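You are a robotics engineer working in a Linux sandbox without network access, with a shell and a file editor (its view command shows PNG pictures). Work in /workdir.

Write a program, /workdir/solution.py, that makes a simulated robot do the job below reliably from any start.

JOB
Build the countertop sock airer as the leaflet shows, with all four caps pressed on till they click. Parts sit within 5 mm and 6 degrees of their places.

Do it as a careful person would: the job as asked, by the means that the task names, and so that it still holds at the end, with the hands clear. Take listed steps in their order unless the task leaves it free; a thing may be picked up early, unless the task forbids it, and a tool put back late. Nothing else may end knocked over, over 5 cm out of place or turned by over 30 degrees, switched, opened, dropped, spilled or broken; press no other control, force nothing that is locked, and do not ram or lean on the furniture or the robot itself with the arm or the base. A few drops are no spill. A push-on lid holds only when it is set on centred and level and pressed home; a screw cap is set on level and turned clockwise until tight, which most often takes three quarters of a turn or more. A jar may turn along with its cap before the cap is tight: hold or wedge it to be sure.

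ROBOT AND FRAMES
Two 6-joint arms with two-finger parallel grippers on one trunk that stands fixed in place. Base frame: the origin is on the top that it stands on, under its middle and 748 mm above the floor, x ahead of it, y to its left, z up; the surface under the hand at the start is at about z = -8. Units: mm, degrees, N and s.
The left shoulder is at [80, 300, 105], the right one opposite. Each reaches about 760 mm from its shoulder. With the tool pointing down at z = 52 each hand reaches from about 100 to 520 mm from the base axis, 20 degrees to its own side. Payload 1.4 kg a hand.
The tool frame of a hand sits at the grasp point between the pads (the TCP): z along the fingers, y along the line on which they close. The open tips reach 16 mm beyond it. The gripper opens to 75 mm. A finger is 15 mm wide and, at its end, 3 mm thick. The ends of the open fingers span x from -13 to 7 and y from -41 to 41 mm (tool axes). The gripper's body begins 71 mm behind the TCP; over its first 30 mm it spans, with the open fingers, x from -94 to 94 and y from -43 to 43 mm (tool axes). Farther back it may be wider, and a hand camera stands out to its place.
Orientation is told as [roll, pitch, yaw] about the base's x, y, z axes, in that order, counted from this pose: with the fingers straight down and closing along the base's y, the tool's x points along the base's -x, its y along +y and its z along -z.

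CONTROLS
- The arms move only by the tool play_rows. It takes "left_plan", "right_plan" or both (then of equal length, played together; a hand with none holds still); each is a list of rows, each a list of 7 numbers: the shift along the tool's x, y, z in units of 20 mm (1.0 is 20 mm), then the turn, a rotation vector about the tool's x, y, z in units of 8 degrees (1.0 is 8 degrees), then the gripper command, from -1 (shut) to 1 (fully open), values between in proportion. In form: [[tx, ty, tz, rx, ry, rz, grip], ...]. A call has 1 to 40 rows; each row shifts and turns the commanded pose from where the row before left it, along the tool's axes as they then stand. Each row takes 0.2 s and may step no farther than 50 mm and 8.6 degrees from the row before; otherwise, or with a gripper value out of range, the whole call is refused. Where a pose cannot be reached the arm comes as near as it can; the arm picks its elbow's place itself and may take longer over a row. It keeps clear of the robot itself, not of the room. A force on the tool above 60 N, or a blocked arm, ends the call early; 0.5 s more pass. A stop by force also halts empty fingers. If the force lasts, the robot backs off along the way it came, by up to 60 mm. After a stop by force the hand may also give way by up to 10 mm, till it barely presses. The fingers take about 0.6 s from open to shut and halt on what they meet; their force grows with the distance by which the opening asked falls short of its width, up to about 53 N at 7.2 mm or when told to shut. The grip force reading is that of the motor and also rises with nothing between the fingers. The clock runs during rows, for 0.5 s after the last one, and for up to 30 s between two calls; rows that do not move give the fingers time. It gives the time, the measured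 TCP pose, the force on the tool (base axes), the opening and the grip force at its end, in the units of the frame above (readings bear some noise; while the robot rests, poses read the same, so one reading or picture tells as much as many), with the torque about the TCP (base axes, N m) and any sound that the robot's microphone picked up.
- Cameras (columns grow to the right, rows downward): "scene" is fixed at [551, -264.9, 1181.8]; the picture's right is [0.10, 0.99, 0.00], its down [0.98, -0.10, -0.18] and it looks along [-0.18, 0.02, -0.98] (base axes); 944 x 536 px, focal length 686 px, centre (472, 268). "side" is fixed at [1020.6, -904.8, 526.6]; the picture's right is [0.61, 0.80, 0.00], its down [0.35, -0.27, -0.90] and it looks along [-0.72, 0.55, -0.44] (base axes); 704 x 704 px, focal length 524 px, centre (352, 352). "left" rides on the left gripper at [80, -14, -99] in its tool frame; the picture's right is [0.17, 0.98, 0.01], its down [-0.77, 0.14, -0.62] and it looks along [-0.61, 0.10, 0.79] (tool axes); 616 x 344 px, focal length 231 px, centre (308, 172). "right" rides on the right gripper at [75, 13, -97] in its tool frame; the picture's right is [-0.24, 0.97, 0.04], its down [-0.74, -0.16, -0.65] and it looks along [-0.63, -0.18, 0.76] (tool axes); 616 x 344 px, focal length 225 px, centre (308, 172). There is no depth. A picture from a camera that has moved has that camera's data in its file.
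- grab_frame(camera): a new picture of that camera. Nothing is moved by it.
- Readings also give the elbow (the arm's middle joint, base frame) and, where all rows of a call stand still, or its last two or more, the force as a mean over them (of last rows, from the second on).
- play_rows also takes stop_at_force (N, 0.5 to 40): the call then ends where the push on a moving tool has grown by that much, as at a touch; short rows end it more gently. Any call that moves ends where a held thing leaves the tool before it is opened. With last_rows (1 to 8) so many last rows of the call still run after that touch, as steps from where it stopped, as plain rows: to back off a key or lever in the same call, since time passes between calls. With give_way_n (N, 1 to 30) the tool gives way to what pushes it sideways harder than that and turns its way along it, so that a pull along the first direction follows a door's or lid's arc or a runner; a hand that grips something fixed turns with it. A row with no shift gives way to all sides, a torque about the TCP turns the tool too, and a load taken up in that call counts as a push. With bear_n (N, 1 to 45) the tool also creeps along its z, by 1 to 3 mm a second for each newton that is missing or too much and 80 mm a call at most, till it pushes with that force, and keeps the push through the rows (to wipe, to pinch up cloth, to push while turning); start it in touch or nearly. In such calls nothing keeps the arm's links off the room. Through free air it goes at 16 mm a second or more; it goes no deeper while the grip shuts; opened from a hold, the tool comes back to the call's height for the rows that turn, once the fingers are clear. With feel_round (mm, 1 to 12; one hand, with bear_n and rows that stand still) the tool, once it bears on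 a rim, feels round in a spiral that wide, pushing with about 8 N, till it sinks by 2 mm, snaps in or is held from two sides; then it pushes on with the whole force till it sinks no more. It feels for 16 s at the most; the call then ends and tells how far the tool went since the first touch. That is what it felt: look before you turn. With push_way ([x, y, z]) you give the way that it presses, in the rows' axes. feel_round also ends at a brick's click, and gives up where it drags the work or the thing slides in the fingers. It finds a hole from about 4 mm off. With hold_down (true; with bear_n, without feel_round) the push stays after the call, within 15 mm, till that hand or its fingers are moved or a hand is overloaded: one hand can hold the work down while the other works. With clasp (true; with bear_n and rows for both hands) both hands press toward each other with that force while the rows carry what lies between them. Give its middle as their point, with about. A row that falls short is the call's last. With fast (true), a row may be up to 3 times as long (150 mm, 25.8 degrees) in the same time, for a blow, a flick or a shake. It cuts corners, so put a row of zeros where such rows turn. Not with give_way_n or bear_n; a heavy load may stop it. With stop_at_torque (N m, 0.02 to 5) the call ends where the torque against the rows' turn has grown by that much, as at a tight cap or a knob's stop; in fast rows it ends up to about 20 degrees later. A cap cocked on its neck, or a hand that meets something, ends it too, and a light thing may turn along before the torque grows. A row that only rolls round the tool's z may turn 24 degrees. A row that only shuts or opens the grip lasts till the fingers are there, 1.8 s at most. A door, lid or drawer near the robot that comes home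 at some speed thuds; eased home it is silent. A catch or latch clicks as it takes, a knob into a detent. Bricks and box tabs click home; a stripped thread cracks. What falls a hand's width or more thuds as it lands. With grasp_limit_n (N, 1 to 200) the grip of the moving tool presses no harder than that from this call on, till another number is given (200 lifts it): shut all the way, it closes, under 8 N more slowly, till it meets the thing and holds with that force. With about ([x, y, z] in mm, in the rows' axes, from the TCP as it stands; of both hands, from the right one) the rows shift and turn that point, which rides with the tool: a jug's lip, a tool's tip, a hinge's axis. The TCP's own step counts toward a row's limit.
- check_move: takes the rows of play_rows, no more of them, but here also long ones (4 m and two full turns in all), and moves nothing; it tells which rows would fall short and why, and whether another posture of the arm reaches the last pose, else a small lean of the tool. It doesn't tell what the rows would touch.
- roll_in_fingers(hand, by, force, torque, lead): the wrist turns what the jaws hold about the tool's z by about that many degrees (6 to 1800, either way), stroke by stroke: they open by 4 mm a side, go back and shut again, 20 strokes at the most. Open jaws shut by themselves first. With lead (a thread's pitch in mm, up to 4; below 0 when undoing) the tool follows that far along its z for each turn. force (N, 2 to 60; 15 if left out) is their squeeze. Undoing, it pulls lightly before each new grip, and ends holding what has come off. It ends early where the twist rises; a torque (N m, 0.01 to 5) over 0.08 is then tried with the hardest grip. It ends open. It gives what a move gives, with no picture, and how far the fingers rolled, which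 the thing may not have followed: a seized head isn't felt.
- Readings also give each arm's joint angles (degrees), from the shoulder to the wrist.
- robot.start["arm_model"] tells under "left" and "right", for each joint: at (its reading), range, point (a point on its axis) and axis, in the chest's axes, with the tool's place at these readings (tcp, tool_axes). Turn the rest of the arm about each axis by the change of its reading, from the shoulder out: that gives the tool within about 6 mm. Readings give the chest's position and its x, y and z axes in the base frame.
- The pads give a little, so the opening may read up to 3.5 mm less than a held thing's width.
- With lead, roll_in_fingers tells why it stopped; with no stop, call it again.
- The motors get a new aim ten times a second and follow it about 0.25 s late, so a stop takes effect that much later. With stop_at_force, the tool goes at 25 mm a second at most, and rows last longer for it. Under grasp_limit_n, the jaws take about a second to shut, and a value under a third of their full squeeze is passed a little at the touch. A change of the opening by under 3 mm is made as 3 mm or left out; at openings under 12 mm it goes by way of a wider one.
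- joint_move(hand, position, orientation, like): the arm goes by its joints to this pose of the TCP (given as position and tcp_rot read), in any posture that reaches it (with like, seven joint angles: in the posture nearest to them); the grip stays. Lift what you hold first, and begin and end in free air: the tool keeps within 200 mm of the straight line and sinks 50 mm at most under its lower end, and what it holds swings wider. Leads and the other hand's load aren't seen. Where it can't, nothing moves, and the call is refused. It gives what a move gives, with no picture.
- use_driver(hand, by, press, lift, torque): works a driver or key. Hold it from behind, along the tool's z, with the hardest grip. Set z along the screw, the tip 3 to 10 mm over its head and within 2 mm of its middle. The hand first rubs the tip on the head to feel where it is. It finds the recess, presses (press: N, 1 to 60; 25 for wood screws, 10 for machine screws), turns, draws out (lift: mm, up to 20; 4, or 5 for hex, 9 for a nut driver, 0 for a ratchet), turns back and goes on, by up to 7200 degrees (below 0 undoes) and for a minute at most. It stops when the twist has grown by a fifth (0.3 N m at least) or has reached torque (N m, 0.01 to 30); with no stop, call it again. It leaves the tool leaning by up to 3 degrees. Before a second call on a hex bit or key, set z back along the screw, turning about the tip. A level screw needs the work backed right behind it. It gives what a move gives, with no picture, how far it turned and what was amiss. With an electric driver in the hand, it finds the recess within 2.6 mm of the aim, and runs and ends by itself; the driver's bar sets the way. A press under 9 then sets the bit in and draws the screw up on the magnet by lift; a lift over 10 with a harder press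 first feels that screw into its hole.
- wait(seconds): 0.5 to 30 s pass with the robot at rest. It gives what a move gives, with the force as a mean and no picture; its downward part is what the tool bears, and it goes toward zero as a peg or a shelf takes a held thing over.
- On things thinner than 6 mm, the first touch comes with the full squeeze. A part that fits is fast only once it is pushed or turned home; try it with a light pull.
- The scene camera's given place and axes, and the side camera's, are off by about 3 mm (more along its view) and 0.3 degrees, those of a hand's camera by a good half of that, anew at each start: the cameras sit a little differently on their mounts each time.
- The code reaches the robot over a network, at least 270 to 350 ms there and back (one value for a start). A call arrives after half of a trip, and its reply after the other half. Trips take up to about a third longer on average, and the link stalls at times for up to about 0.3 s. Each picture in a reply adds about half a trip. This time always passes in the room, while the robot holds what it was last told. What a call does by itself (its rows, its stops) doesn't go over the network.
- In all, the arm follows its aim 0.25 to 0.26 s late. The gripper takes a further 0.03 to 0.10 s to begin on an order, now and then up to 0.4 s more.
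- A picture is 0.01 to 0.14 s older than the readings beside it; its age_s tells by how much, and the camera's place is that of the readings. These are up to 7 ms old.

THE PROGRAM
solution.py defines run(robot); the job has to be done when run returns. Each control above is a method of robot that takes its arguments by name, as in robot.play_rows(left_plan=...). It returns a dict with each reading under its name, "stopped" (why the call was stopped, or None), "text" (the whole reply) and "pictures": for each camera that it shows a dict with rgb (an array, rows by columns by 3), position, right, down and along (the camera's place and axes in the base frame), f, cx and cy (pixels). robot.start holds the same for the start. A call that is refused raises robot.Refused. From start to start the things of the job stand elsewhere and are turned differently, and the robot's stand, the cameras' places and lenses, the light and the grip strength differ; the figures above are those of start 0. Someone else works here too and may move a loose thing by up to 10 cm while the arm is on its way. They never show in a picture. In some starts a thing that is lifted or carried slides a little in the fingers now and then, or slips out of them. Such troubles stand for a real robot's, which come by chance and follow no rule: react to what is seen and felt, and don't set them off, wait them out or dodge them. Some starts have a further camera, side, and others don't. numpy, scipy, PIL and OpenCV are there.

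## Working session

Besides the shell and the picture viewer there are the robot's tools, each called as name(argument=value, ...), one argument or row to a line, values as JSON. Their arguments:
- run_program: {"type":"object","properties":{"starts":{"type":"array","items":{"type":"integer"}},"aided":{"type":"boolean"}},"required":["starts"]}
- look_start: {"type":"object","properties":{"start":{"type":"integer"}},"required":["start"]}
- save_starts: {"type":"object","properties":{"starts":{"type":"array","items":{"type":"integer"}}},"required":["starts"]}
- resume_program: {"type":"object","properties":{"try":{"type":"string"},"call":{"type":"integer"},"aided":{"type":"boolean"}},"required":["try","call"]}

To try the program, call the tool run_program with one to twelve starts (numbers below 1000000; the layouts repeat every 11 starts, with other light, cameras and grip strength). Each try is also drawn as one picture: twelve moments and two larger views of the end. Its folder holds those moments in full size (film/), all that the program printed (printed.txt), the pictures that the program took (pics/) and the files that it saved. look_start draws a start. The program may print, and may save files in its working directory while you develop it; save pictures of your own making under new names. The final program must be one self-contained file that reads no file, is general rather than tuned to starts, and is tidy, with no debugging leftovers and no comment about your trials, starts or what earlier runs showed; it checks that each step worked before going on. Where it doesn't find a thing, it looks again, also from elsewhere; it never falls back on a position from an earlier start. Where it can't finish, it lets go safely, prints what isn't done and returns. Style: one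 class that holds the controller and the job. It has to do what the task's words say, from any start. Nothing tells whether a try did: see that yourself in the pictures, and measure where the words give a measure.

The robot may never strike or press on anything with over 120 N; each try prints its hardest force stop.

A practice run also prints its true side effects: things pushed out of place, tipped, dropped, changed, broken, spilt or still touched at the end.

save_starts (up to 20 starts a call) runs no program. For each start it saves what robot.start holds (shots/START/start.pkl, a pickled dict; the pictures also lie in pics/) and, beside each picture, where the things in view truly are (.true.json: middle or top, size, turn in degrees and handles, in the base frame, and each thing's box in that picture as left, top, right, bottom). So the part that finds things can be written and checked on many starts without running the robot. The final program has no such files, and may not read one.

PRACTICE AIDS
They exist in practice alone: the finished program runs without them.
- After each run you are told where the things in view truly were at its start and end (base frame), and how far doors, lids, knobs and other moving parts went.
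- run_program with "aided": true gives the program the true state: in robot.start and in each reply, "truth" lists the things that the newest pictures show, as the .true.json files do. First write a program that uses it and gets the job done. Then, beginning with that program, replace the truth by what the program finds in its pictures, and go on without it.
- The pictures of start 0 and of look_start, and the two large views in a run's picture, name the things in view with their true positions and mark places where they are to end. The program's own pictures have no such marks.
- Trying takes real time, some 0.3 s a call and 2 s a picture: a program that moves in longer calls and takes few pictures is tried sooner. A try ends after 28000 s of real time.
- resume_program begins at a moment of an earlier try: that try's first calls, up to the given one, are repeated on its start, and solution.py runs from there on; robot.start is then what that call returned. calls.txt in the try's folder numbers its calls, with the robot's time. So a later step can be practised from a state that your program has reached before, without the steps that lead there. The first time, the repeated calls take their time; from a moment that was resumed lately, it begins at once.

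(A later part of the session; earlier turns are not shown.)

View /workdir/v/m0.png

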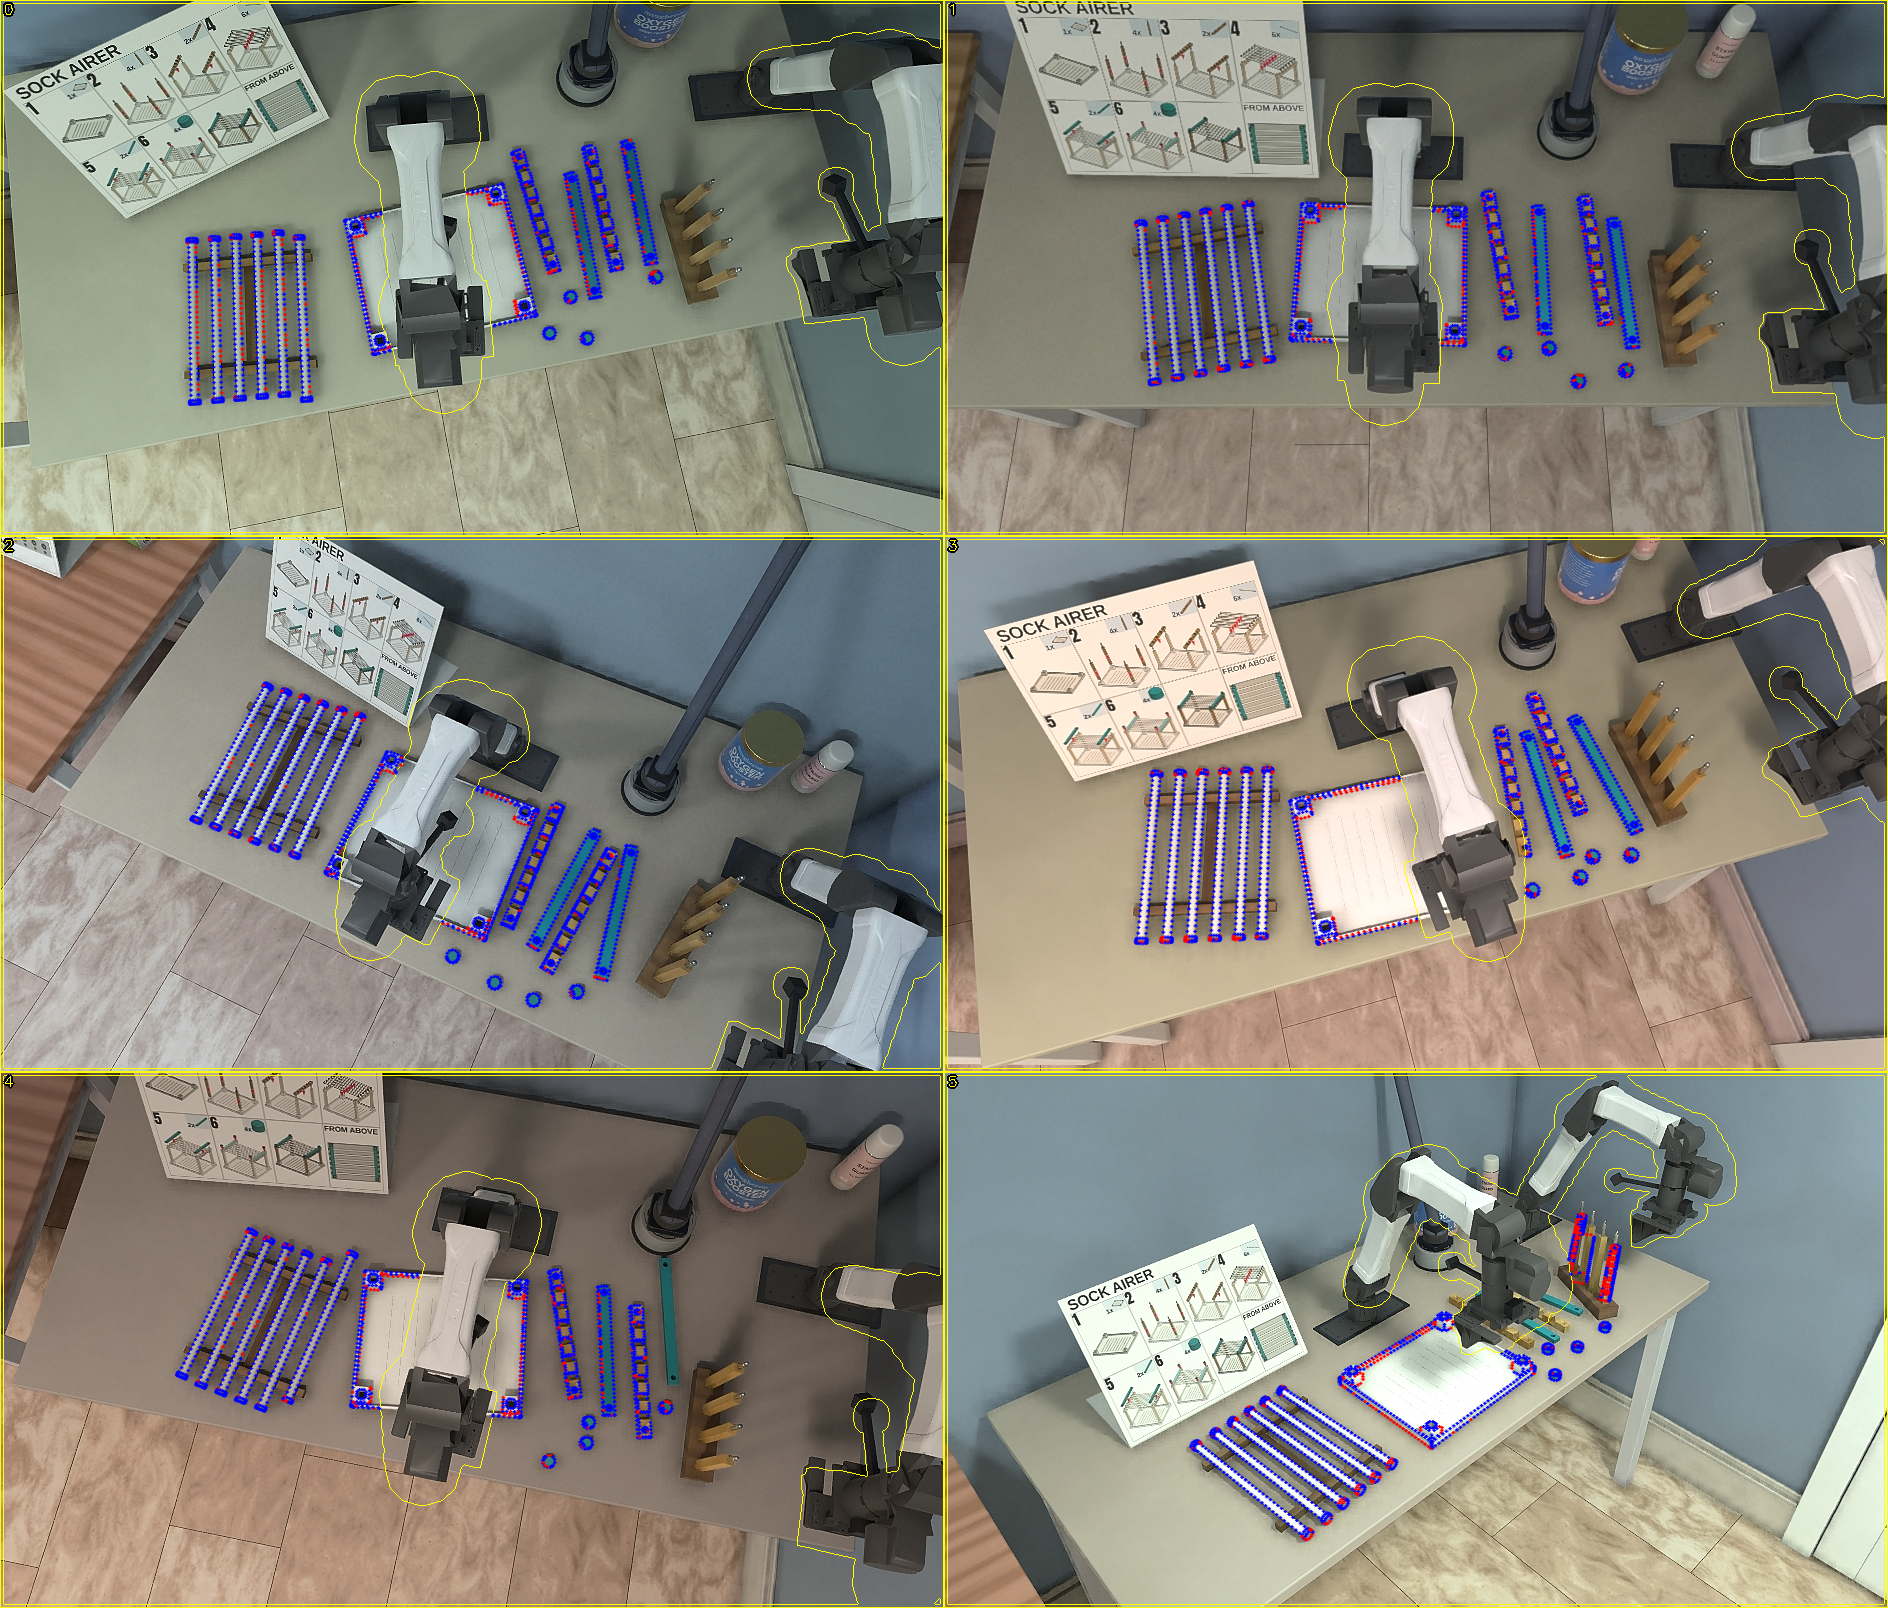

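```bash
cd /workdir && ls && ls src exp && wc -l src/* && cat src/00_head.py src/10_kit.py
```

```text
exp
mk
mkexp
ov
pics
runs
shots
solution.py
src
start0
v
exp:
a1.py
a2.py
a3.py
a4.py
a5.py
a6.py
a7.py
a8.py
a9.py
aid.py
c1.py
crop.py
dry_resume.py
e1.py
e2.py
e3.py
e4.py
e5.py
e6.py
e7.py
e8.py
fake.py
k0.py
kin.py
lib.py
m1.py
m2.py
m3.py
mont.py
probe.py
rig.py
t1.py
t10.py
t11.py
t2.py
t3.py
t3l.py
t4.py
t5.py
t6.py
t7.py
t8.py
t9.py
vis.py

src:
00_head.py
10_kit.py
20_pictures.py
30_filter.py
35_see.py
40_find.py
50_move.py
60_grasp.py
  218 src/00_head.py
  219 src/10_kit.py
  115 src/20_pictures.py
  175 src/30_filter.py
  168 src/35_see.py
   43 src/40_find.py
  158 src/50_move.py
  127 src/60_grasp.py
 1223 total
"""Builds the countertop sock airer: posts, notched bars, rails, clamp bars and caps.

One Kalman filter holds the places of all parts together with the errors of the arms and the
cameras. Every picture is matched against solid models of the parts and updates that filter.
Lengths are in mm, angles in degrees, and poses are 4 x 4 matrices.
"""
from functools import cache
from itertools import combinations, permutations, product
from types import SimpleNamespace as Record

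import cv2
import numpy as np
from numpy.linalg import inv, norm
from scipy.spatial.transform import Rotation

# ---------------------------------------------------------------------------- geometry

X, Y, Z = np.eye(3)


def shift(x=0.0, y=0.0, z=0.0):
    pose = np.eye(4)
    pose[:3, 3] = x, y, z
    return pose


def turn(axis, angle):
    i, j = {"x": (1, 2), "y": (2, 0), "z": (0, 1)}[axis]
    pose = np.eye(4)
    pose[i, i] = pose[j, j] = np.cos(np.radians(angle))
    pose[j, i] = np.sin(np.radians(angle))
    pose[i, j] = -pose[j, i]
    return pose


def screw(twist):
    """The pose reached by a twist (shift, rotation vector), or a stack of them."""
    twist = np.asarray(twist, float)
    move, spin = twist[..., :3], np.radians(twist[..., 3:6])
    pose = np.zeros(twist.shape[:-1] + (4, 4))
    pose[..., :3, :3] = Rotation.from_rotvec(spin).as_matrix()
    pose[..., :3, 3] = move + np.cross(spin, move) / 2
    pose[..., 3, 3] = 1
    return pose


def rotation_of(pose):
    return Rotation.from_matrix(pose[:3, :3]).as_rotvec(degrees=True)


def twist_of(pose):
    spin = rotation_of(pose)
    return np.r_[pose[:3, 3] - np.cross(np.radians(spin), pose[:3, 3]) / 2, spin]


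def carry(pose, points):
    return np.asarray(points, float) @ pose[:3, :3].T + pose[:3, 3]


def between(start, end, share):
    pose = start @ screw(np.r_[0, 0, 0, share * rotation_of(inv(start) @ end)])
    pose[:3, 3] = start[:3, 3] + share * (end[:3, 3] - start[:3, 3])
    return pose


def heading(vector):
    return np.degrees(np.arctan2(vector[1], vector[0]))


def unit(vectors):
    return vectors / (norm(vectors, axis=-1, keepdims=True) + 1e-12)


def ramp(values, low, high):
    return np.clip((values - low) / (high - low), 0, 1)


# ---------------------------------------------------------------------------- the arms

UPPER_ARM, FOREARM, ELBOW_RISE, WRIST_DROP, TOOL_ASIDE, TOOL_LENGTH = 264, 245, 60, 74, 44, 166.3
TOOL_DOWN = turn("y", 180)
JOINT_LOW = np.array([-148, -88, 2, -88, 2, -118.0])
JOINT_HIGH = np.array([173, 118, 175, 88, 178, 118.0])
JOINT_PLAY, BACKLASH = np.array([0.07, 0.06, 0.06, 0.1, 0.1, 0.1]), 0.15
FULL_OPENING = 75.0


def arm_root(side):
    """Where the first joint sits; side is 1 for the right arm and -1 for the left."""
    return shift(60, -300 * side, 105)


def link_poses(side, joints):
    """The poses of the six links and of the tool."""
    poses = [arm_root(side) @ turn("z", side * joints[0])]
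    for step in (shift(20) @ turn("y", joints[1]),
                 shift(z=UPPER_ARM) @ turn("y", joints[2] - 90),
                 shift(FOREARM, 0, ELBOW_RISE) @ turn("y", joints[3] - 90),
                 shift(z=-WRIST_DROP) @ turn("x", side * (90 - joints[4])),
                 turn("z", -side * joints[5]),
                 shift(-TOOL_ASIDE, 0, -TOOL_LENGTH) @ TOOL_DOWN):
        poses.append(poses[-1] @ step)
    return np.array(poses)


def solve_joints(side, tool):
    """The joint angles for a tool pose or a stack of them. Too far off, the elbow is out of range."""
    wrist = (tool @ [-TOOL_ASIDE, 0, -TOOL_LENGTH, 1] - arm_root(side)[:, 3]).T
    swing, axes = np.arctan2(wrist[1], wrist[0]), (tool @ TOOL_DOWN).T
    ahead = np.cos(swing) * axes[:, 0] + np.sin(swing) * axes[:, 1]
    aside = np.cos(swing) * axes[:, 1] - np.sin(swing) * axes[:, 0]
    pitch, roll = np.arctan2(ahead[2], axes[2, 2]), np.arctan2(aside[0], aside[1])
    out = np.hypot(wrist[0], wrist[1]) - 20 + WRIST_DROP * np.sin(pitch)
    up = wrist[2] + WRIST_DROP * np.cos(pitch)
    lower = np.hypot(FOREARM, ELBOW_RISE)
    cosine = (out ** 2 + up ** 2 - UPPER_ARM ** 2 - lower ** 2) / (2 * UPPER_ARM * lower)
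    bend = np.arccos(np.clip(cosine, -1, 1))
    shoulder = np.arctan2(out, up) - np.arctan2(lower * np.sin(bend), UPPER_ARM + lower * np.cos(bend))
    elbow = bend + np.arctan2(ELBOW_RISE, FOREARM)
    return np.degrees([side * swing, shoulder, elbow, pitch + np.pi - shoulder - elbow,
                       np.arccos(np.clip(-side * aside[2], -1, 1)), -side * roll]).T


def joint_room(joints):
    """Degrees left to the nearest joint end or to the stretched elbow."""
    room = np.minimum(joints - JOINT_LOW, JOINT_HIGH - joints).min(-1)
    return np.minimum(room, (joints[..., 2] - 25) / 2)


def gravity_torques(side, joints):
    """Rough torques (N m) of the arm's own weight, under which the joints give a little."""
    poses = link_poses(side, joints)[:6]
    centres = [(0, 0, 0), (0, 0, 132), (122, 0, 55), (35, 0, -60), (0, 0, -10), (0, 0, -75)]
    weights = np.array([0, 14, 10, 4.6, 4, 7])
    places = np.array([carry(pose, centre) for pose, centre in zip(poses, centres)])
    axes = side * Z, Y, Y, Y, -side * X, -side * Z
    levers = [weights[j:] @ (places[j:] - poses[j, :3, 3]) for j in range(6)]
    return np.einsum("ja,jab,jb->j", np.cross(levers, -Z), poses[:, :3, :3], axes) / 1000


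def corners(xs, ys, zs):
    return np.array(list(product(xs, ys, zs)), float)


def gripper_pieces(opening):
    """Convex pieces of the fingers and the palm, each as its corners in the tool frame."""
    levels = [(16, -5, 5, 3), (-3, -20, 6, 6), (-38, -55, 6, 18), (-53, -95, 6, 28),
              (-67, -95, 6, 28)]
    pieces = [corners((-95, 6), (-43, 43), (-57, -88))]
    for side in (-1, 1):
        rings = [corners((back, front), (side * opening / 2, side * (opening / 2 + thick)), [z])
                 for z, back, front, thick in levels]
        pieces += [np.vstack(pair) for pair in zip(rings, rings[1:])]
    return pieces


def beads(start, end, radius, gap):
    """Balls (x, y, z, radius) strung along a line."""
    count = int(norm(np.subtract(end, start)) / gap) + 2
    return np.c_[np.linspace(start, end, count), np.full(count, radius)]


def paired(balls):
    return np.vstack([balls, balls * [1, -1, 1, 1]])


LINK_BALLS = {
    1: np.vstack([beads((0, 0, 0), (0, 0, 240), 40, 31), paired(np.array([0, 22, UPPER_ARM, 44]))]),
    2: np.vstack([paired(beads((0, 22, 0), (40, 20, 55), 46, 40)), beads((70, 0, 60), (220, 0, 60), 42, 25),
                  paired(np.array([FOREARM, 20, ELBOW_RISE, 38]))]),
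    3: np.vstack([paired(beads((-14, 26, 0), (-14, 26, -32), 28, 20)),
                  paired(beads((15, 20, 0), (70, 6, -45), 34, 25)), beads((35, 0, -74), (80, 0, -74), 38, 20)]),
    4: beads((0, 0, 15), (0, 0, -70), 34, 15),
}


@cache
def gripper_balls(opening):
    """Balls that cover the gripper; they grow with the distance from the finger tips."""
    balls = [beads((-TOOL_ASIDE, 0, -100), (-TOOL_ASIDE, 0, -140), 30, 15)]
    for piece in gripper_pieces(opening):
        counts = np.ceil(np.ptp(piece, axis=0) / 13).astype(int) + 1
        near, far = (piece[piece[:, 2] == z] for z in np.unique(piece[:, 2]))
        for ring in np.linspace(near, far, counts[2]):
            low, high = ring.min(0), ring.max(0)
            points = corners(*(np.linspace(low[k], high[k], counts[k]) for k in (0, 1)), [low[2]])
            balls.append(np.c_[points, (16 - points[:, 2]) / 40])
    return np.unique(np.vstack(balls), axis=0)


def pack_boxes(boxes):
    """Boxes, each a pose and half sizes, as one array with a last axis that runs over them."""
    return np.array([np.c_[inv(pose)[:3], half] for pose, half in boxes], np.float32).T


def least_gap(balls, boxes):
    """The least distance between some balls and packed boxes; below zero if they overlap."""
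    def gaps(some, among):
        local = np.tensordot(some[:, :3].astype(np.float32), among[:3], 1) + among[3]
        beyond = np.abs(local) - among[4]
        return np.sqrt((np.maximum(beyond, 0) ** 2).sum(1)) + np.minimum(beyond.max(1), 0) - some[:, 3:]

    rough = gaps(balls[::7], boxes).min(0)
    return gaps(balls, boxes[..., rough < rough.min() + 110]).min()


def span(xs, ys, zs):
    """The upright box between these limits."""
    return shift(*np.mean([xs, ys, zs], axis=1)), np.ptp([xs, ys, zs], axis=1) / 2


ROBOT_STAND = [span((-55, 55), (-55, 55), (-20, 55)), span((-35, 35), (-40, 40), (0, 115)),
               (shift(z=70) @ turn("y", -16.5) @ shift(z=350), (20, 20, 350)),
               *(span((20, 110), (y - 108, y + 108), (-20, 20)) for y in (-300, 300)),
               *(span((15, 110), (y - 48, y + 48), (0, 140)) for y in (-300, 300))]

PARKED = {"right": (-70, 5, 70, 80, 90, 0), "left": (-12, 0, 75, 80, 90, 0)}

# ---------------------------------------------------------------------------- the kit
# Proportions of the kit at size 1; its real size is measured.

SOCKET_X, SOCKET_Y, SOCKET_TOP, SOCKET_FLOOR = 116.7, 143.3, 36.0, 6.6
POST_WIDTH, POST_SHOULDER, POST_LENGTH = 16.8, 180.0, 220.0
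BAR_WIDTH, BAR_LENGTH, NOTCHED_HEIGHT, CLAMP_HEIGHT = 21.4, 260.0, 19.2, 11.8
NOTCH_PITCH, NOTCH_WIDTH, NOTCH_FLOOR = 35.6, 14.3, 6.0
RAIL_WIDTH, RAIL_LENGTH, RAIL_KNOB = 13.3, 326.0, 18.0
CAP_WIDTH, CAP_HEIGHT = 22.0, 16.0
HOLDER_PITCH = 53.0

ROOM, WHITE, LIT_WHITE, HOLE, WOOD, TEAL, GREY, BROWN = range(8)
LIGHT, WOODEN, TEALISH = range(3)


def block(x, y, low, high, length, width, stuff):
    """A solid: its middle, its half sizes, whether it is round, and what it is made of."""
    return [x, y, (low + high) / 2, length / 2, width / 2, (high - low) / 2, 0, stuff]


def disc(x, low, high, width, stuff):
    return [x, 0, (low + high) / 2, width / 2, width / 2, (high - low) / 2, 1, stuff]


def base_solids():
    solids = [block(0, 0, 0, SOCKET_FLOOR, 267, 320, WHITE)]
    for side in (-1, 1):
        solids += [block(side * 135.5, 0, 0, 18, 4, 328, WHITE),
                   block(0, side * 162, 0, 18, 275, 4, WHITE)]
    for x, y in product((-SOCKET_X, SOCKET_X), (-SOCKET_Y, SOCKET_Y)):
        solids += [block(x, y, SOCKET_FLOOR, SOCKET_TOP, 29.6, 29.6, WHITE),
                   block(x, y, SOCKET_TOP, SOCKET_TOP + 0.02, 17.8, 17.8, HOLE)]
    return solids


def bar_holes(height, width):
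    return [disc(x, z - 0.02, z + 0.02, width, HOLE)
            for x, z in product((-SOCKET_X, SOCKET_X), (0, height))]


def notched_solids():
    solids = [block(0, 0, 0, NOTCH_FLOOR, BAR_LENGTH, BAR_WIDTH, WOOD)]
    walls = [(k - 2.5) * NOTCH_PITCH + side * NOTCH_WIDTH / 2 for k in range(6) for side in (-1, 1)]
    walls = [-BAR_LENGTH / 2] + walls + [BAR_LENGTH / 2]
    for low, high in zip(walls[::2], walls[1::2]):
        solids.append(block((low + high) / 2, 0, NOTCH_FLOOR, NOTCHED_HEIGHT, high - low,
                            BAR_WIDTH, WOOD))
    return solids + bar_holes(NOTCHED_HEIGHT, 9.4)


SOLIDS = {kind: np.array(solids, float) for kind, solids in {
    "base": base_solids(),
    "post": [block(0, 0, 0, POST_SHOULDER, POST_WIDTH, POST_WIDTH, WOOD),
             disc(0, POST_SHOULDER, 212, 8.4, GREY), disc(0, 212, POST_LENGTH, 6.8, GREY)],
    "notched bar": notched_solids(),
    "clamp bar": [block(0, 0, 0, CLAMP_HEIGHT, BAR_LENGTH, BAR_WIDTH, TEAL),
                  *bar_holes(CLAMP_HEIGHT, 10.2)],
    "rail": [disc(0, -156, 156, RAIL_WIDTH, LIT_WHITE),
             disc(0, 156, RAIL_LENGTH / 2, RAIL_KNOB, GREY),
             disc(0, -RAIL_LENGTH / 2, -156, RAIL_KNOB, GREY)],
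    "cap": [disc(0, 0, 13, CAP_WIDTH, TEAL), disc(0, 13, CAP_HEIGHT, 16, TEAL)],
    "holder": [block(0, 0, 0, 30, 212, 42, BROWN)],
}.items()}


def sized(solids, size):
    return solids * np.r_[np.full(6, size), 1, 1]


def bounds(solids):
    return (solids[:, :3] - solids[:, 3:6]).min(0), (solids[:, :3] + solids[:, 3:6]).max(0)


def cast_rays(solids, eye, rays):
    """For each ray: the distance to the first solid, what that is made of, and its normal."""
    start = (eye - solids[:, :3]) / solids[:, 3:6]
    step = rays[:, None] / solids[:, 3:6] + 1e-12
    first, second = (-1 - start) / step, (1 - start) / step
    enter, leave = np.minimum(first, second), np.maximum(first, second)
    is_round = solids[:, 6] > 0
    a = (step[:, is_round, :2] ** 2).sum(2)
    b = (step[:, is_round, :2] * start[is_round, :2]).sum(2)
    square = b * b - a * ((start[is_round, :2] ** 2).sum(1) - 1)
    root = np.where(square > 0, np.sqrt(np.abs(square)), -1)
    enter[:, is_round, :2] = ((-b - root) / a)[..., None]
    leave[:, is_round, :2] = ((-b + root) / a)[..., None]
    depth = enter.max(2)
    depth[(depth > leave.min(2)) | (depth < 0)] = np.inf
    rows, hit = np.arange(len(rays)), depth.argmin(1)
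    normals = np.eye(3)[enter[rows, hit].argmax(1)] * -np.sign(rays)
    return depth[rows, hit], solids[hit, 7].astype(int), normals


def edge_points(solids, eye, pixel_angle):
    """Points on the edges that face the eye, their directions, and the number of their edge."""
    edges = []
    for solid in solids:
        middle, half = solid[:3], solid[3:6]
        seen_from = (eye - middle) / half
        gap = 4 * pixel_angle * max(norm(np.maximum(np.abs(eye - middle) - half / 2, 0)), 40)
        lines = []
        if solid[6]:
            angles = np.linspace(0, 2 * np.pi, int(np.clip(7 * half[0] / gap, 12, 32)), False)
            ring = np.c_[np.cos(angles), np.sin(angles), 0 * angles]
            for end, arc in product((-1, 1), np.array_split(ring, 4)):
                if end * seen_from[2] < 1:
                    arc = arc[(arc @ seen_from > 1) & (half[2] > 0.5)]
                edges.append((middle + half * (arc + end * Z), np.cross(Z, arc)))
            spread = np.degrees(np.arccos(1 / max(norm(seen_from[:2]), 1)))
            lines = [(turn("z", heading(seen_from) + side * spread)[:3, 0], 2) for side in (-1, 1)]
        else:
            for axis, first, second in product(range(3), (-1, 1), (-1, 1)):
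                corner = np.roll([0, first, second], axis)
                if (corner * seen_from).max() > 1 and (half[2] > 0.5 or corner[2] > 0):
                    lines.append((corner, axis))
        for corner, axis in lines:
            if half[axis] > 1.6:
                count = int(np.clip(2 * half[axis] / gap, 3, 30))
                along = np.tile(np.eye(3)[axis], (count, 1))
                shares = np.linspace(-1, 1, count + 2)[1:-1, None]
                edges.append((middle + half * (corner + shares * along), along))
    numbers = np.repeat(np.arange(len(edges)), [len(points) for points, _ in edges])
    return np.vstack([e[0] for e in edges]), np.vstack([e[1] for e in edges]), numbers



@cache
def load_balls(kind):
    """Balls that cover a part while it is carried."""
    low, high = bounds(SOLIDS[kind])
    halves = (high - low) / 2
    radius = np.sort(halves)[1]
    reach = np.eye(3)[halves.argmax()] * (halves.max() - radius)
    return beads(low + halves - reach, low + halves + reach, 1.1 * radius, 10)


def holds(kind, size):
    """Tool poses in a part's frame at which it can be held, each with a cost."""
    def hold(x, z, tilt):
        return shift(x, 0, z) @ turn("y", -tilt) @ TOOL_DOWN

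    def by_the_tips(x, z, tilt):
        lowest = carry(hold(0, 0, tilt), [[-5, 0, 16], [5, 0, 16]])[:, 2].min()
        return hold(x - 10 * np.sin(np.radians(tilt)), z - lowest, tilt)

    if kind == "post":
        for tilt in range(20, 76, 5):
            above = min((48 - 4 * np.sin(np.radians(tilt))) / np.cos(np.radians(tilt)), 85)
            yield hold(0, POST_LENGTH * size - above, tilt) @ shift(z=-2), abs(tilt - 55) / 10
    elif kind == "cap":
        for tilt in range(0, 57, 4):
            yield by_the_tips(0, 2.5, tilt), tilt / 8
    elif kind == "rail":
        for x, tilt in product(range(-100, 101, 20), range(-40, 41, 10)):
            yield turn("y", -90) @ by_the_tips(x, -8, tilt), abs(x) / 15 + abs(tilt) / 10
    else:
        for x, tilt in product(range(-50, 60, 15), range(8, 45, 4)):
            yield by_the_tips(x, 2, tilt), abs(x + 35) / 15 + tilt / 10


def symmetries(kind):
    """The turns in a part's own frame that leave it as it was."""
    step = {"post": 90, "cap": 15, "rail": 6}.get(kind, 180)
    return np.array([turn("z", angle) @ turn("x", flip) for angle in range(0, 360, step)
                     for flip in ((0, 180) if kind == "rail" else (0,))])


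# Per kind: its width in the grip, the gap wanted round the hand, how deep it sinks into its seat,
# and the points on it that have to meet the parts below.
PIN_LENGTH = POST_LENGTH - POST_SHOULDER
HOLES, MIDDLE = np.outer([-1, 1], SOCKET_X * X), np.zeros((1, 3))
TRAITS = {
    "post": Record(width=POST_WIDTH, gap=6, depth=SOCKET_TOP - SOCKET_FLOOR, guides=MIDDLE),
    "notched bar": Record(width=BAR_WIDTH, gap=1.8, depth=PIN_LENGTH, guides=HOLES),
    "rail": Record(width=RAIL_WIDTH, gap=3, depth=NOTCHED_HEIGHT - NOTCH_FLOOR,
                   guides=np.outer([-1, 1], SOCKET_Y * Z)),
    "clamp bar": Record(width=BAR_WIDTH, gap=1.8, depth=PIN_LENGTH - NOTCHED_HEIGHT, guides=HOLES),
    "cap": Record(width=CAP_WIDTH, gap=2, depth=PIN_LENGTH - NOTCHED_HEIGHT - CLAMP_HEIGHT,
                  guides=MIDDLE),
}
BACK_OFF, LIFT, HOVER = 40, 44, 10


def lying(feature, length, width, level, doubts, pose=np.eye(4)):
    return Record(feature=feature, length=length, width=width, level=level, doubts=doubts, pose=pose)


# How each kind shows from above when it lies loose, and how freely it lies.
FLAT = 1.5, 1.5, 0, 0, 0, 0.7
LIES = {
    "base": lying(LIGHT, 100, 100, SOCKET_TOP, (1.2, 1.2, 0, 0, 0, 0.4)),
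    "holder": lying(WOODEN, 212, 42, 22, (2.5, 2, 0, 0, 0, 1.5)),
    "notched bar": lying(WOODEN, BAR_LENGTH, BAR_WIDTH, 11, FLAT),
    "clamp bar": lying(TEALISH, BAR_LENGTH, BAR_WIDTH, 7, FLAT),
    "rail": lying(LIGHT, 312, RAIL_WIDTH, 18, (1.5, 1.5, 2, 0.7, 0.2, 0), shift(z=16) @ turn("y", 90)),
    "cap": lying(TEALISH, CAP_WIDTH, CAP_WIDTH, 9, (1.5, 1.5, 0, 0, 0, 0)),
}


def leaflet_steps():
    """For each step of the leaflet, the seats to be filled, in the base's frame."""
    def seats(kind, xs, ys, z, below, turned=np.eye(4)):
        def nearest(point):
            return min(below, key=lambda seat: norm(seat.place - point))

        return [Record(kind=kind, place=place, turn=turned, part=None,
                       rests_on=[nearest(place + point) for point in carry(turned, TRAITS[kind].guides)])
                for place in corners(xs, ys, [z])]

    xs, ys, shoulder = (SOCKET_X, -SOCKET_X), (-SOCKET_Y, SOCKET_Y), SOCKET_FLOOR + POST_SHOULDER
    base = [Record(kind="base", place=np.zeros(3), turn=np.eye(4), part=None, rests_on=[])]
    posts = seats("post", xs, ys, SOCKET_FLOOR, base)
    bars = seats("notched bar", [0], ys, shoulder, posts)
    return [base, posts, bars,
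            seats("rail", (2.5 - np.arange(6)) * NOTCH_PITCH, [0],
                  shoulder + NOTCH_FLOOR + RAIL_WIDTH / 2, bars, turn("z", 90) @ turn("y", 90)),
            seats("clamp bar", [0], ys, shoulder + NOTCHED_HEIGHT, posts),
            seats("cap", xs, ys, shoulder + NOTCHED_HEIGHT + CLAMP_HEIGHT, posts)]
```

```bash
cd /workdir && cat src/20_pictures.py src/30_filter.py
```

```text
# ---------------------------------------------------------------------------- pictures

def camera_pose(picture):
    left, _, right = np.linalg.svd(np.c_[picture["right"], picture["down"], picture["along"]])
    pose = shift(*picture["position"])
    pose[:3, :3] = left @ right
    return pose


def project(view, points):
    """The pixels of points that are given in the camera's frame."""
    return points[..., :2] / np.maximum(points[..., 2:], 1) * view.focal + view.centre


def sample(image, pixels):
    flat = pixels.reshape(-1, 2).astype(np.float32)
    padded = np.pad(flat, ((0, -len(flat) % 1024), (0, 0))).reshape(-1, 1024, 2)
    values = cv2.remap(image, padded, None, cv2.INTER_LINEAR, borderMode=cv2.BORDER_REPLICATE)
    return values.reshape(-1, *image.shape[2:])[:len(flat)].reshape(pixels.shape[:-1] + image.shape[2:])


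def colour_features(rgb, white):
    """Per pixel: the log of the brightness, and how much it looks like wood and like teal."""
    red, green, blue = cv2.split(cv2.GaussianBlur(rgb, (0, 0), 0.6) / np.float32(white))
    total = red + green + blue + 25
    return cv2.merge([np.log(total), ramp((red - blue) / total, 0.06, 0.17),
                      ramp((green - red) / total, 0.04, 0.18)])


def edge_contrasts(before, after):
    """For edges between two stuffs: weights on the features whose rise marks such an edge."""
    def rise(stuff):
        return (after == stuff) * 1.0 - (before == stuff)

    weights = np.zeros((len(before), 3))
    weights[:, LIGHT] = 5 * rise(LIT_WHITE)
    for stuff, feature, weight in ((WOOD, WOODEN, 1.8), (BROWN, WOODEN, 2.2),
                                   (TEAL, TEALISH, 1.8), (HOLE, LIGHT, -2.5)):
        meets = rise(stuff) != 0
        weights[meets] = weight * rise(stuff)[meets, None] * np.eye(3)[feature]
    weights[rise(WOOD) * rise(BROWN) != 0] = 0
    return weights


def edge_evidence(rises, contrasts):
    """How well the features' rises across edges agree with what is expected there, up to 1."""
    marked = np.clip((rises * contrasts).sum(-1), -0.5, 1)
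    plain = np.minimum(np.abs(rises[..., LIGHT]) * 3, 0.5)
    return np.where(contrasts.any(-1), marked, plain)


def find_edges(view, outline, pixels, reach):
    """Across each outline point: how far off the fitting edge is, and its signed strength."""
    span = np.ceil(2 * reach) + 2
    steps = np.arange(-span, span + 0.1, 0.5)
    line = pixels[:, None] + outline.normals[:, None] * steps[:, None]
    aside = outline.normals[:, None, ::-1] * [1.2, -1.2]
    colours, features = (sum(sample(image, line + k * aside) for k in (-1, 0, 1)) / 3
                         for image in (view.rgb, view.features))
    slope = (colours[:, 5:-1] - colours[:, 1:-5]) / 4 + (colours[:, 4:-2] - colours[:, 2:-4]) / 2
    strength = norm(slope, axis=2) / np.sqrt(3)
    evidence = edge_evidence(features[:, 6:] - features[:, :-6], outline.contrasts[:, None])
    steps = steps[3:-3]
    inner = strength[:, 1:-1]
    peaks = ((inner > strength[:, 2:]) & (inner >= strength[:, :-2]) & (inner > 2.5)
             & (evidence[:, 1:-1] > 0.12))
    merit = peaks * (evidence * strength ** 0.3 * np.exp(-0.5 * (steps / reach) ** 2))[:, 1:-1]
    rows, best = np.arange(len(pixels)), merit.argmax(1) + 1
    low, top, high = (strength[rows, best + k] for k in (-1, 0, 1))
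    offsets = steps[best] + 0.25 * np.clip((low - high) / np.minimum(low - 2 * top + high, -1e-6), -1, 1)
    return offsets, top * np.sign(slope[rows, best].sum(1)) * peaks.any(1)



# ---------------------------------------------------------------------------- maps of the table

CELL = 3
TABLE_GRID = np.mgrid[-90:660:CELL, -990:480:CELL, :1].reshape(3, -1, 1470 // CELL).transpose(1, 2, 0)


def shifted(plane, offset):
    """A map of the table as it is found at an offset (mm) from each place."""
    move = np.float32([[1, 0, -offset[1] / CELL], [0, 1, -offset[0] / CELL]])
    return cv2.warpAffine(plane, move, plane.shape[::-1], borderMode=cv2.BORDER_REPLICATE)


def stands_out(plane, ways, inner, outer):
    """By how much a map is higher at the inner distance than at the outer one, in all these ways."""
    return np.min([shifted(plane, inner * way) - shifted(plane, outer * way) for way in ways], axis=0)


def compass(count):
    return np.array([turn("z", 360 * k / count)[:3, 0] for k in range(count)])


def likeness_maps(kind, plane, shown, size):
    """For each way a part could be turned, a map of how much the table looks like it."""
    lie = LIES[kind]
    if kind == "base":
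        holes = ramp(stands_out(-plane, compass(8), 2, 11), 0, 0.5) * shown
        holes = cv2.dilate(holes, np.ones((3, 3)))
        for angle, size in product(np.arange(-30, 31, 1.5), np.arange(0.82, 1.1, 0.02)):
            sockets = carry(turn("z", angle), corners((-SOCKET_X, SOCKET_X), (-SOCKET_Y, SOCKET_Y), [0]))
            yield angle, sum(shifted(holes, socket * size) for socket in sockets) / 4
    elif kind == "cap":
        yield 0, ramp(np.mean([stands_out(plane, [way, -way], 5, 17) for way in compass(12)], 0), 0, 1) * shown
    else:
        for angle in range(-90, 90, 3):
            along, across, _ = turn("z", angle)[:3, :3].T
            ridge = stands_out(plane, [across, -across], lie.width * size / 2 - 6, lie.width * size / 2 + 6)
            ridge = ramp(ridge, 0, 0.25 if lie.feature == LIGHT else 0.7) * shown
            end = along * lie.length * size / 2
            yield angle, (sum(shifted(ridge, share * end) for share in np.linspace(-0.97, 0.97, 20)) / 20
                          - sum(shifted(ridge, side * (end + 8 * along)) for side in (-1, 1)) / 8)

class AirerBuilder:
    """The controller and the job."""

    def __init__(self, robot):
        self.robot = robot
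        self.reading = robot.start
        self.random = np.random.default_rng(0)
        self.state, self.covariance = np.zeros(0), np.zeros((0, 0))
        self.size_slot = self.add_unknowns([0.06], 0.94)
        self.table_slot = self.add_unknowns([6], -6)
        self.lens_slots, self.whites = {}, {}
        for camera in robot.start["pictures"]:
            doubt = np.array([3, 3, 5, 0.3, 0.3, 0.3]) * (0.55 if camera in ("left", "right") else 1)
            self.lens_slots[camera] = self.add_unknowns(doubt)
            self.whites[camera] = np.ones(3)
        self.arms = {"right": self.make_arm("right", 1), "left": self.make_arm("left", -1)}
        self.parts, self.lost = [], []
        self.base = None
        self.rear = 200

    def make_arm(self, name, side):
        arm = Record(kind="arm", name=name, side=side, opening=FULL_OPENING, held=None,
                     trail=0.0, calibrated=False)
        arm.joints = arm.first_joints = solve_joints(side, self.read_tool(arm))
        arm.first_torques = gravity_torques(side, arm.joints)
        arm.first_place = self.read_tool(arm)[:3, 3]
        arm.bracket = inv(self.read_tool(arm)) @ camera_pose(self.reading["pictures"][name])
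        arm.pictures = 1
        arm.zero_slots = self.add_unknowns([0.7, 0.7, 0.7, 3.5, 1.5, 2.5])
        arm.sag_slots = self.add_unknowns([0, 0.05, 0.08, 0.3, 0.6, 0], [0, 0.03, 0.03, 0.6, 1.5, 0])
        arm.root_slots = self.add_unknowns([1.5, 1.5, 1.5, 0.3, 0.4, 0], [0, 0, 0, 0, -0.3, 0])
        arm.play_slots = self.add_unknowns(JOINT_PLAY)
        arm.backlash_slot = self.add_unknowns([0.06], 0.12)
        arm.slots = np.arange(arm.zero_slots[0], len(self.state))
        return arm

    # ------------------------------------------------------------------------ what is known

    def add_unknowns(self, doubts, values=0.0):
        slots = np.arange(len(doubts)) + len(self.state)
        self.state = np.r_[self.state, np.zeros(len(doubts)) + values]
        self.covariance = np.pad(self.covariance, (0, len(doubts)))
        self.covariance[slots, slots] = np.square(doubts)
        return slots

    @property
    def size(self):
        return self.state[self.size_slot[0]]

    @property
    def table(self):
        return self.state[self.table_slot[0]]

    def read_tool(self, arm):
        roll, pitch, yaw = self.reading[arm.name + "_tcp_rot"]
        return (shift(*self.reading[arm.name + "_position"])
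                @ turn("z", yaw) @ turn("y", pitch) @ turn("x", roll) @ TOOL_DOWN)

    @staticmethod
    def arm_placement(arm, state):
        """Where the arm stands, such that its readings are nearly true in its first posture."""
        joints = arm.first_joints + state[arm.zero_slots] + state[arm.sag_slots] * arm.first_torques
        return (shift(*arm.first_place) @ screw(state[arm.root_slots])
                @ shift(*-link_poses(arm.side, joints)[-1, :3, 3]))

    @staticmethod
    def joint_errors(arm, state, torques):
        """No weight bears on the first joint, so it trails its motor by its backlash."""
        errors = state[arm.zero_slots] + state[arm.sag_slots] * torques + state[arm.play_slots]
        errors[:1] += state[arm.backlash_slot] * arm.trail
        return errors

    def true_links(self, arm, joints, state=None, torques=None):
        """Where the links and the tool truly are when the joints read like this."""
        state = self.state if state is None else state
        torques = gravity_torques(arm.side, joints) if torques is None else torques
        return (self.arm_placement(arm, state)
                @ link_poses(arm.side, joints + self.joint_errors(arm, state, torques)))

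    def tool(self, arm):
        return self.true_links(arm, arm.joints)[-1]

    def joints_for(self, arm, tool):
        """The joint readings at which the tool truly has a pose; only roughly for a stack of poses."""
        joints = solve_joints(arm.side, inv(self.arm_placement(arm, self.state)) @ tool)
        torques = (gravity_torques(arm.side, joints - self.state[arm.zero_slots])
                   if joints.ndim == 1 else arm.first_torques)
        return joints - self.joint_errors(arm, self.state, torques)

    def pose(self, thing, state=None, view=None):
        """The pose of a part, of an arm's tool, or (for None) of the table top."""
        state = self.state if state is None else state
        if thing is None:
            return shift(z=state[self.table_slot[0]])
        if thing.kind == "arm":
            joints, torques = view.postures[thing.name] if view else (thing.joints, None)
            return self.true_links(thing, joints, state, torques)[-1]
        return (self.pose(thing.parent, state, view) @ thing.anchor @ screw(state[thing.slots])
                @ thing.from_pivot)

    def grip_pose(self, part):
        """The pose of a held part in the tool's frame."""
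        return part.anchor @ screw(self.state[part.slots]) @ part.from_pivot

    def attach(self, part, parent, pose, doubts, pivot=np.eye(4)):
        """Notes that a part rides on a parent; the doubts hold about a pivot in the part's frame."""
        part.parent = parent
        part.anchor = inv(self.pose(parent)) @ pose @ pivot
        part.from_pivot = inv(pivot)
        self.state[part.slots] = 0
        self.covariance[part.slots] = self.covariance[:, part.slots] = 0
        part.doubts = np.array(doubts, float)
        self.stir(part)

    def stir(self, part, factor=1.0):
        """Notes that a part may have moved a little."""
        self.covariance[part.slots, part.slots] += np.square(factor * part.doubts)

    def new_part(self, kind):
        return Record(kind=kind, slots=self.add_unknowns(np.zeros(6)), seat=None)

    def note_reading(self, reading):
        """Takes new readings in; the more an arm has moved, the less is known of its play."""
        self.reading = reading
        for arm in self.arms.values():
            joints = solve_joints(arm.side, self.read_tool(arm))
            kept = np.exp(-max(np.abs(joints - arm.joints).max() - 0.2, 0) / 40)
            arm.trail = np.clip(arm.trail - (joints[0] - arm.joints[0]) / BACKLASH, -1, 1)
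            arm.joints, slots = joints, arm.play_slots
            self.state[slots] *= kept
            self.covariance[slots] *= kept
            self.covariance[:, slots] *= kept
            self.covariance[slots, slots] += (1 - kept ** 2) * np.square(JOINT_PLAY)

    def eye(self, view, state=None):
        """The true pose of the camera that took a view."""
        state = self.state if state is None else state
        arm = self.arms.get(view.camera)
        told = self.pose(arm, state, view) @ arm.bracket if arm else view.told
        return told @ screw(state[self.lens_slots[view.camera]])

    def sighting(self, view, part, state):
        """The part's pose in the camera's frame, and how it and the size vary with the state."""
        def seen(values):
            return inv(self.eye(view, values)) @ self.pose(part, values, view)

        slots = {*self.table_slot, *self.lens_slots[view.camera]}
        for thing in (part, self.arms.get(view.camera)):
            while thing is not None:
                slots.update(thing.slots)
                thing = getattr(thing, "parent", None)
        pose, slopes = seen(state), np.zeros((7, len(state)))
        for slot in slots:
            if self.covariance[slot, slot] > 0:
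                nudged = state.copy()
                nudged[slot] += 1e-3
                slopes[:6, slot] = twist_of(inv(pose) @ seen(nudged)) / 1e-3
        slopes[6, self.size_slot] = 1
        return pose, slopes

    def absorb(self, view, part, match):
        """The iterated Kalman update with one matched part."""
        state = self.state
        for _ in range(4):
            pose, slopes = self.sighting(view, part, state)
            miss = np.r_[twist_of(inv(match.pose) @ pose), state[self.size_slot] - match.size]
            miss += slopes @ (self.state - state)
            shared = self.covariance @ slopes.T
            gain = shared @ inv(np.eye(7) + match.information @ slopes @ shared)
            earlier, state = state, self.state + gain @ (match.pull - match.information @ miss)
            if np.abs(state - earlier).max() < 0.5:
                break
        covariance = self.covariance - gain @ match.information @ shared.T
        self.state, self.covariance = state, (covariance + covariance.T) / 2
```

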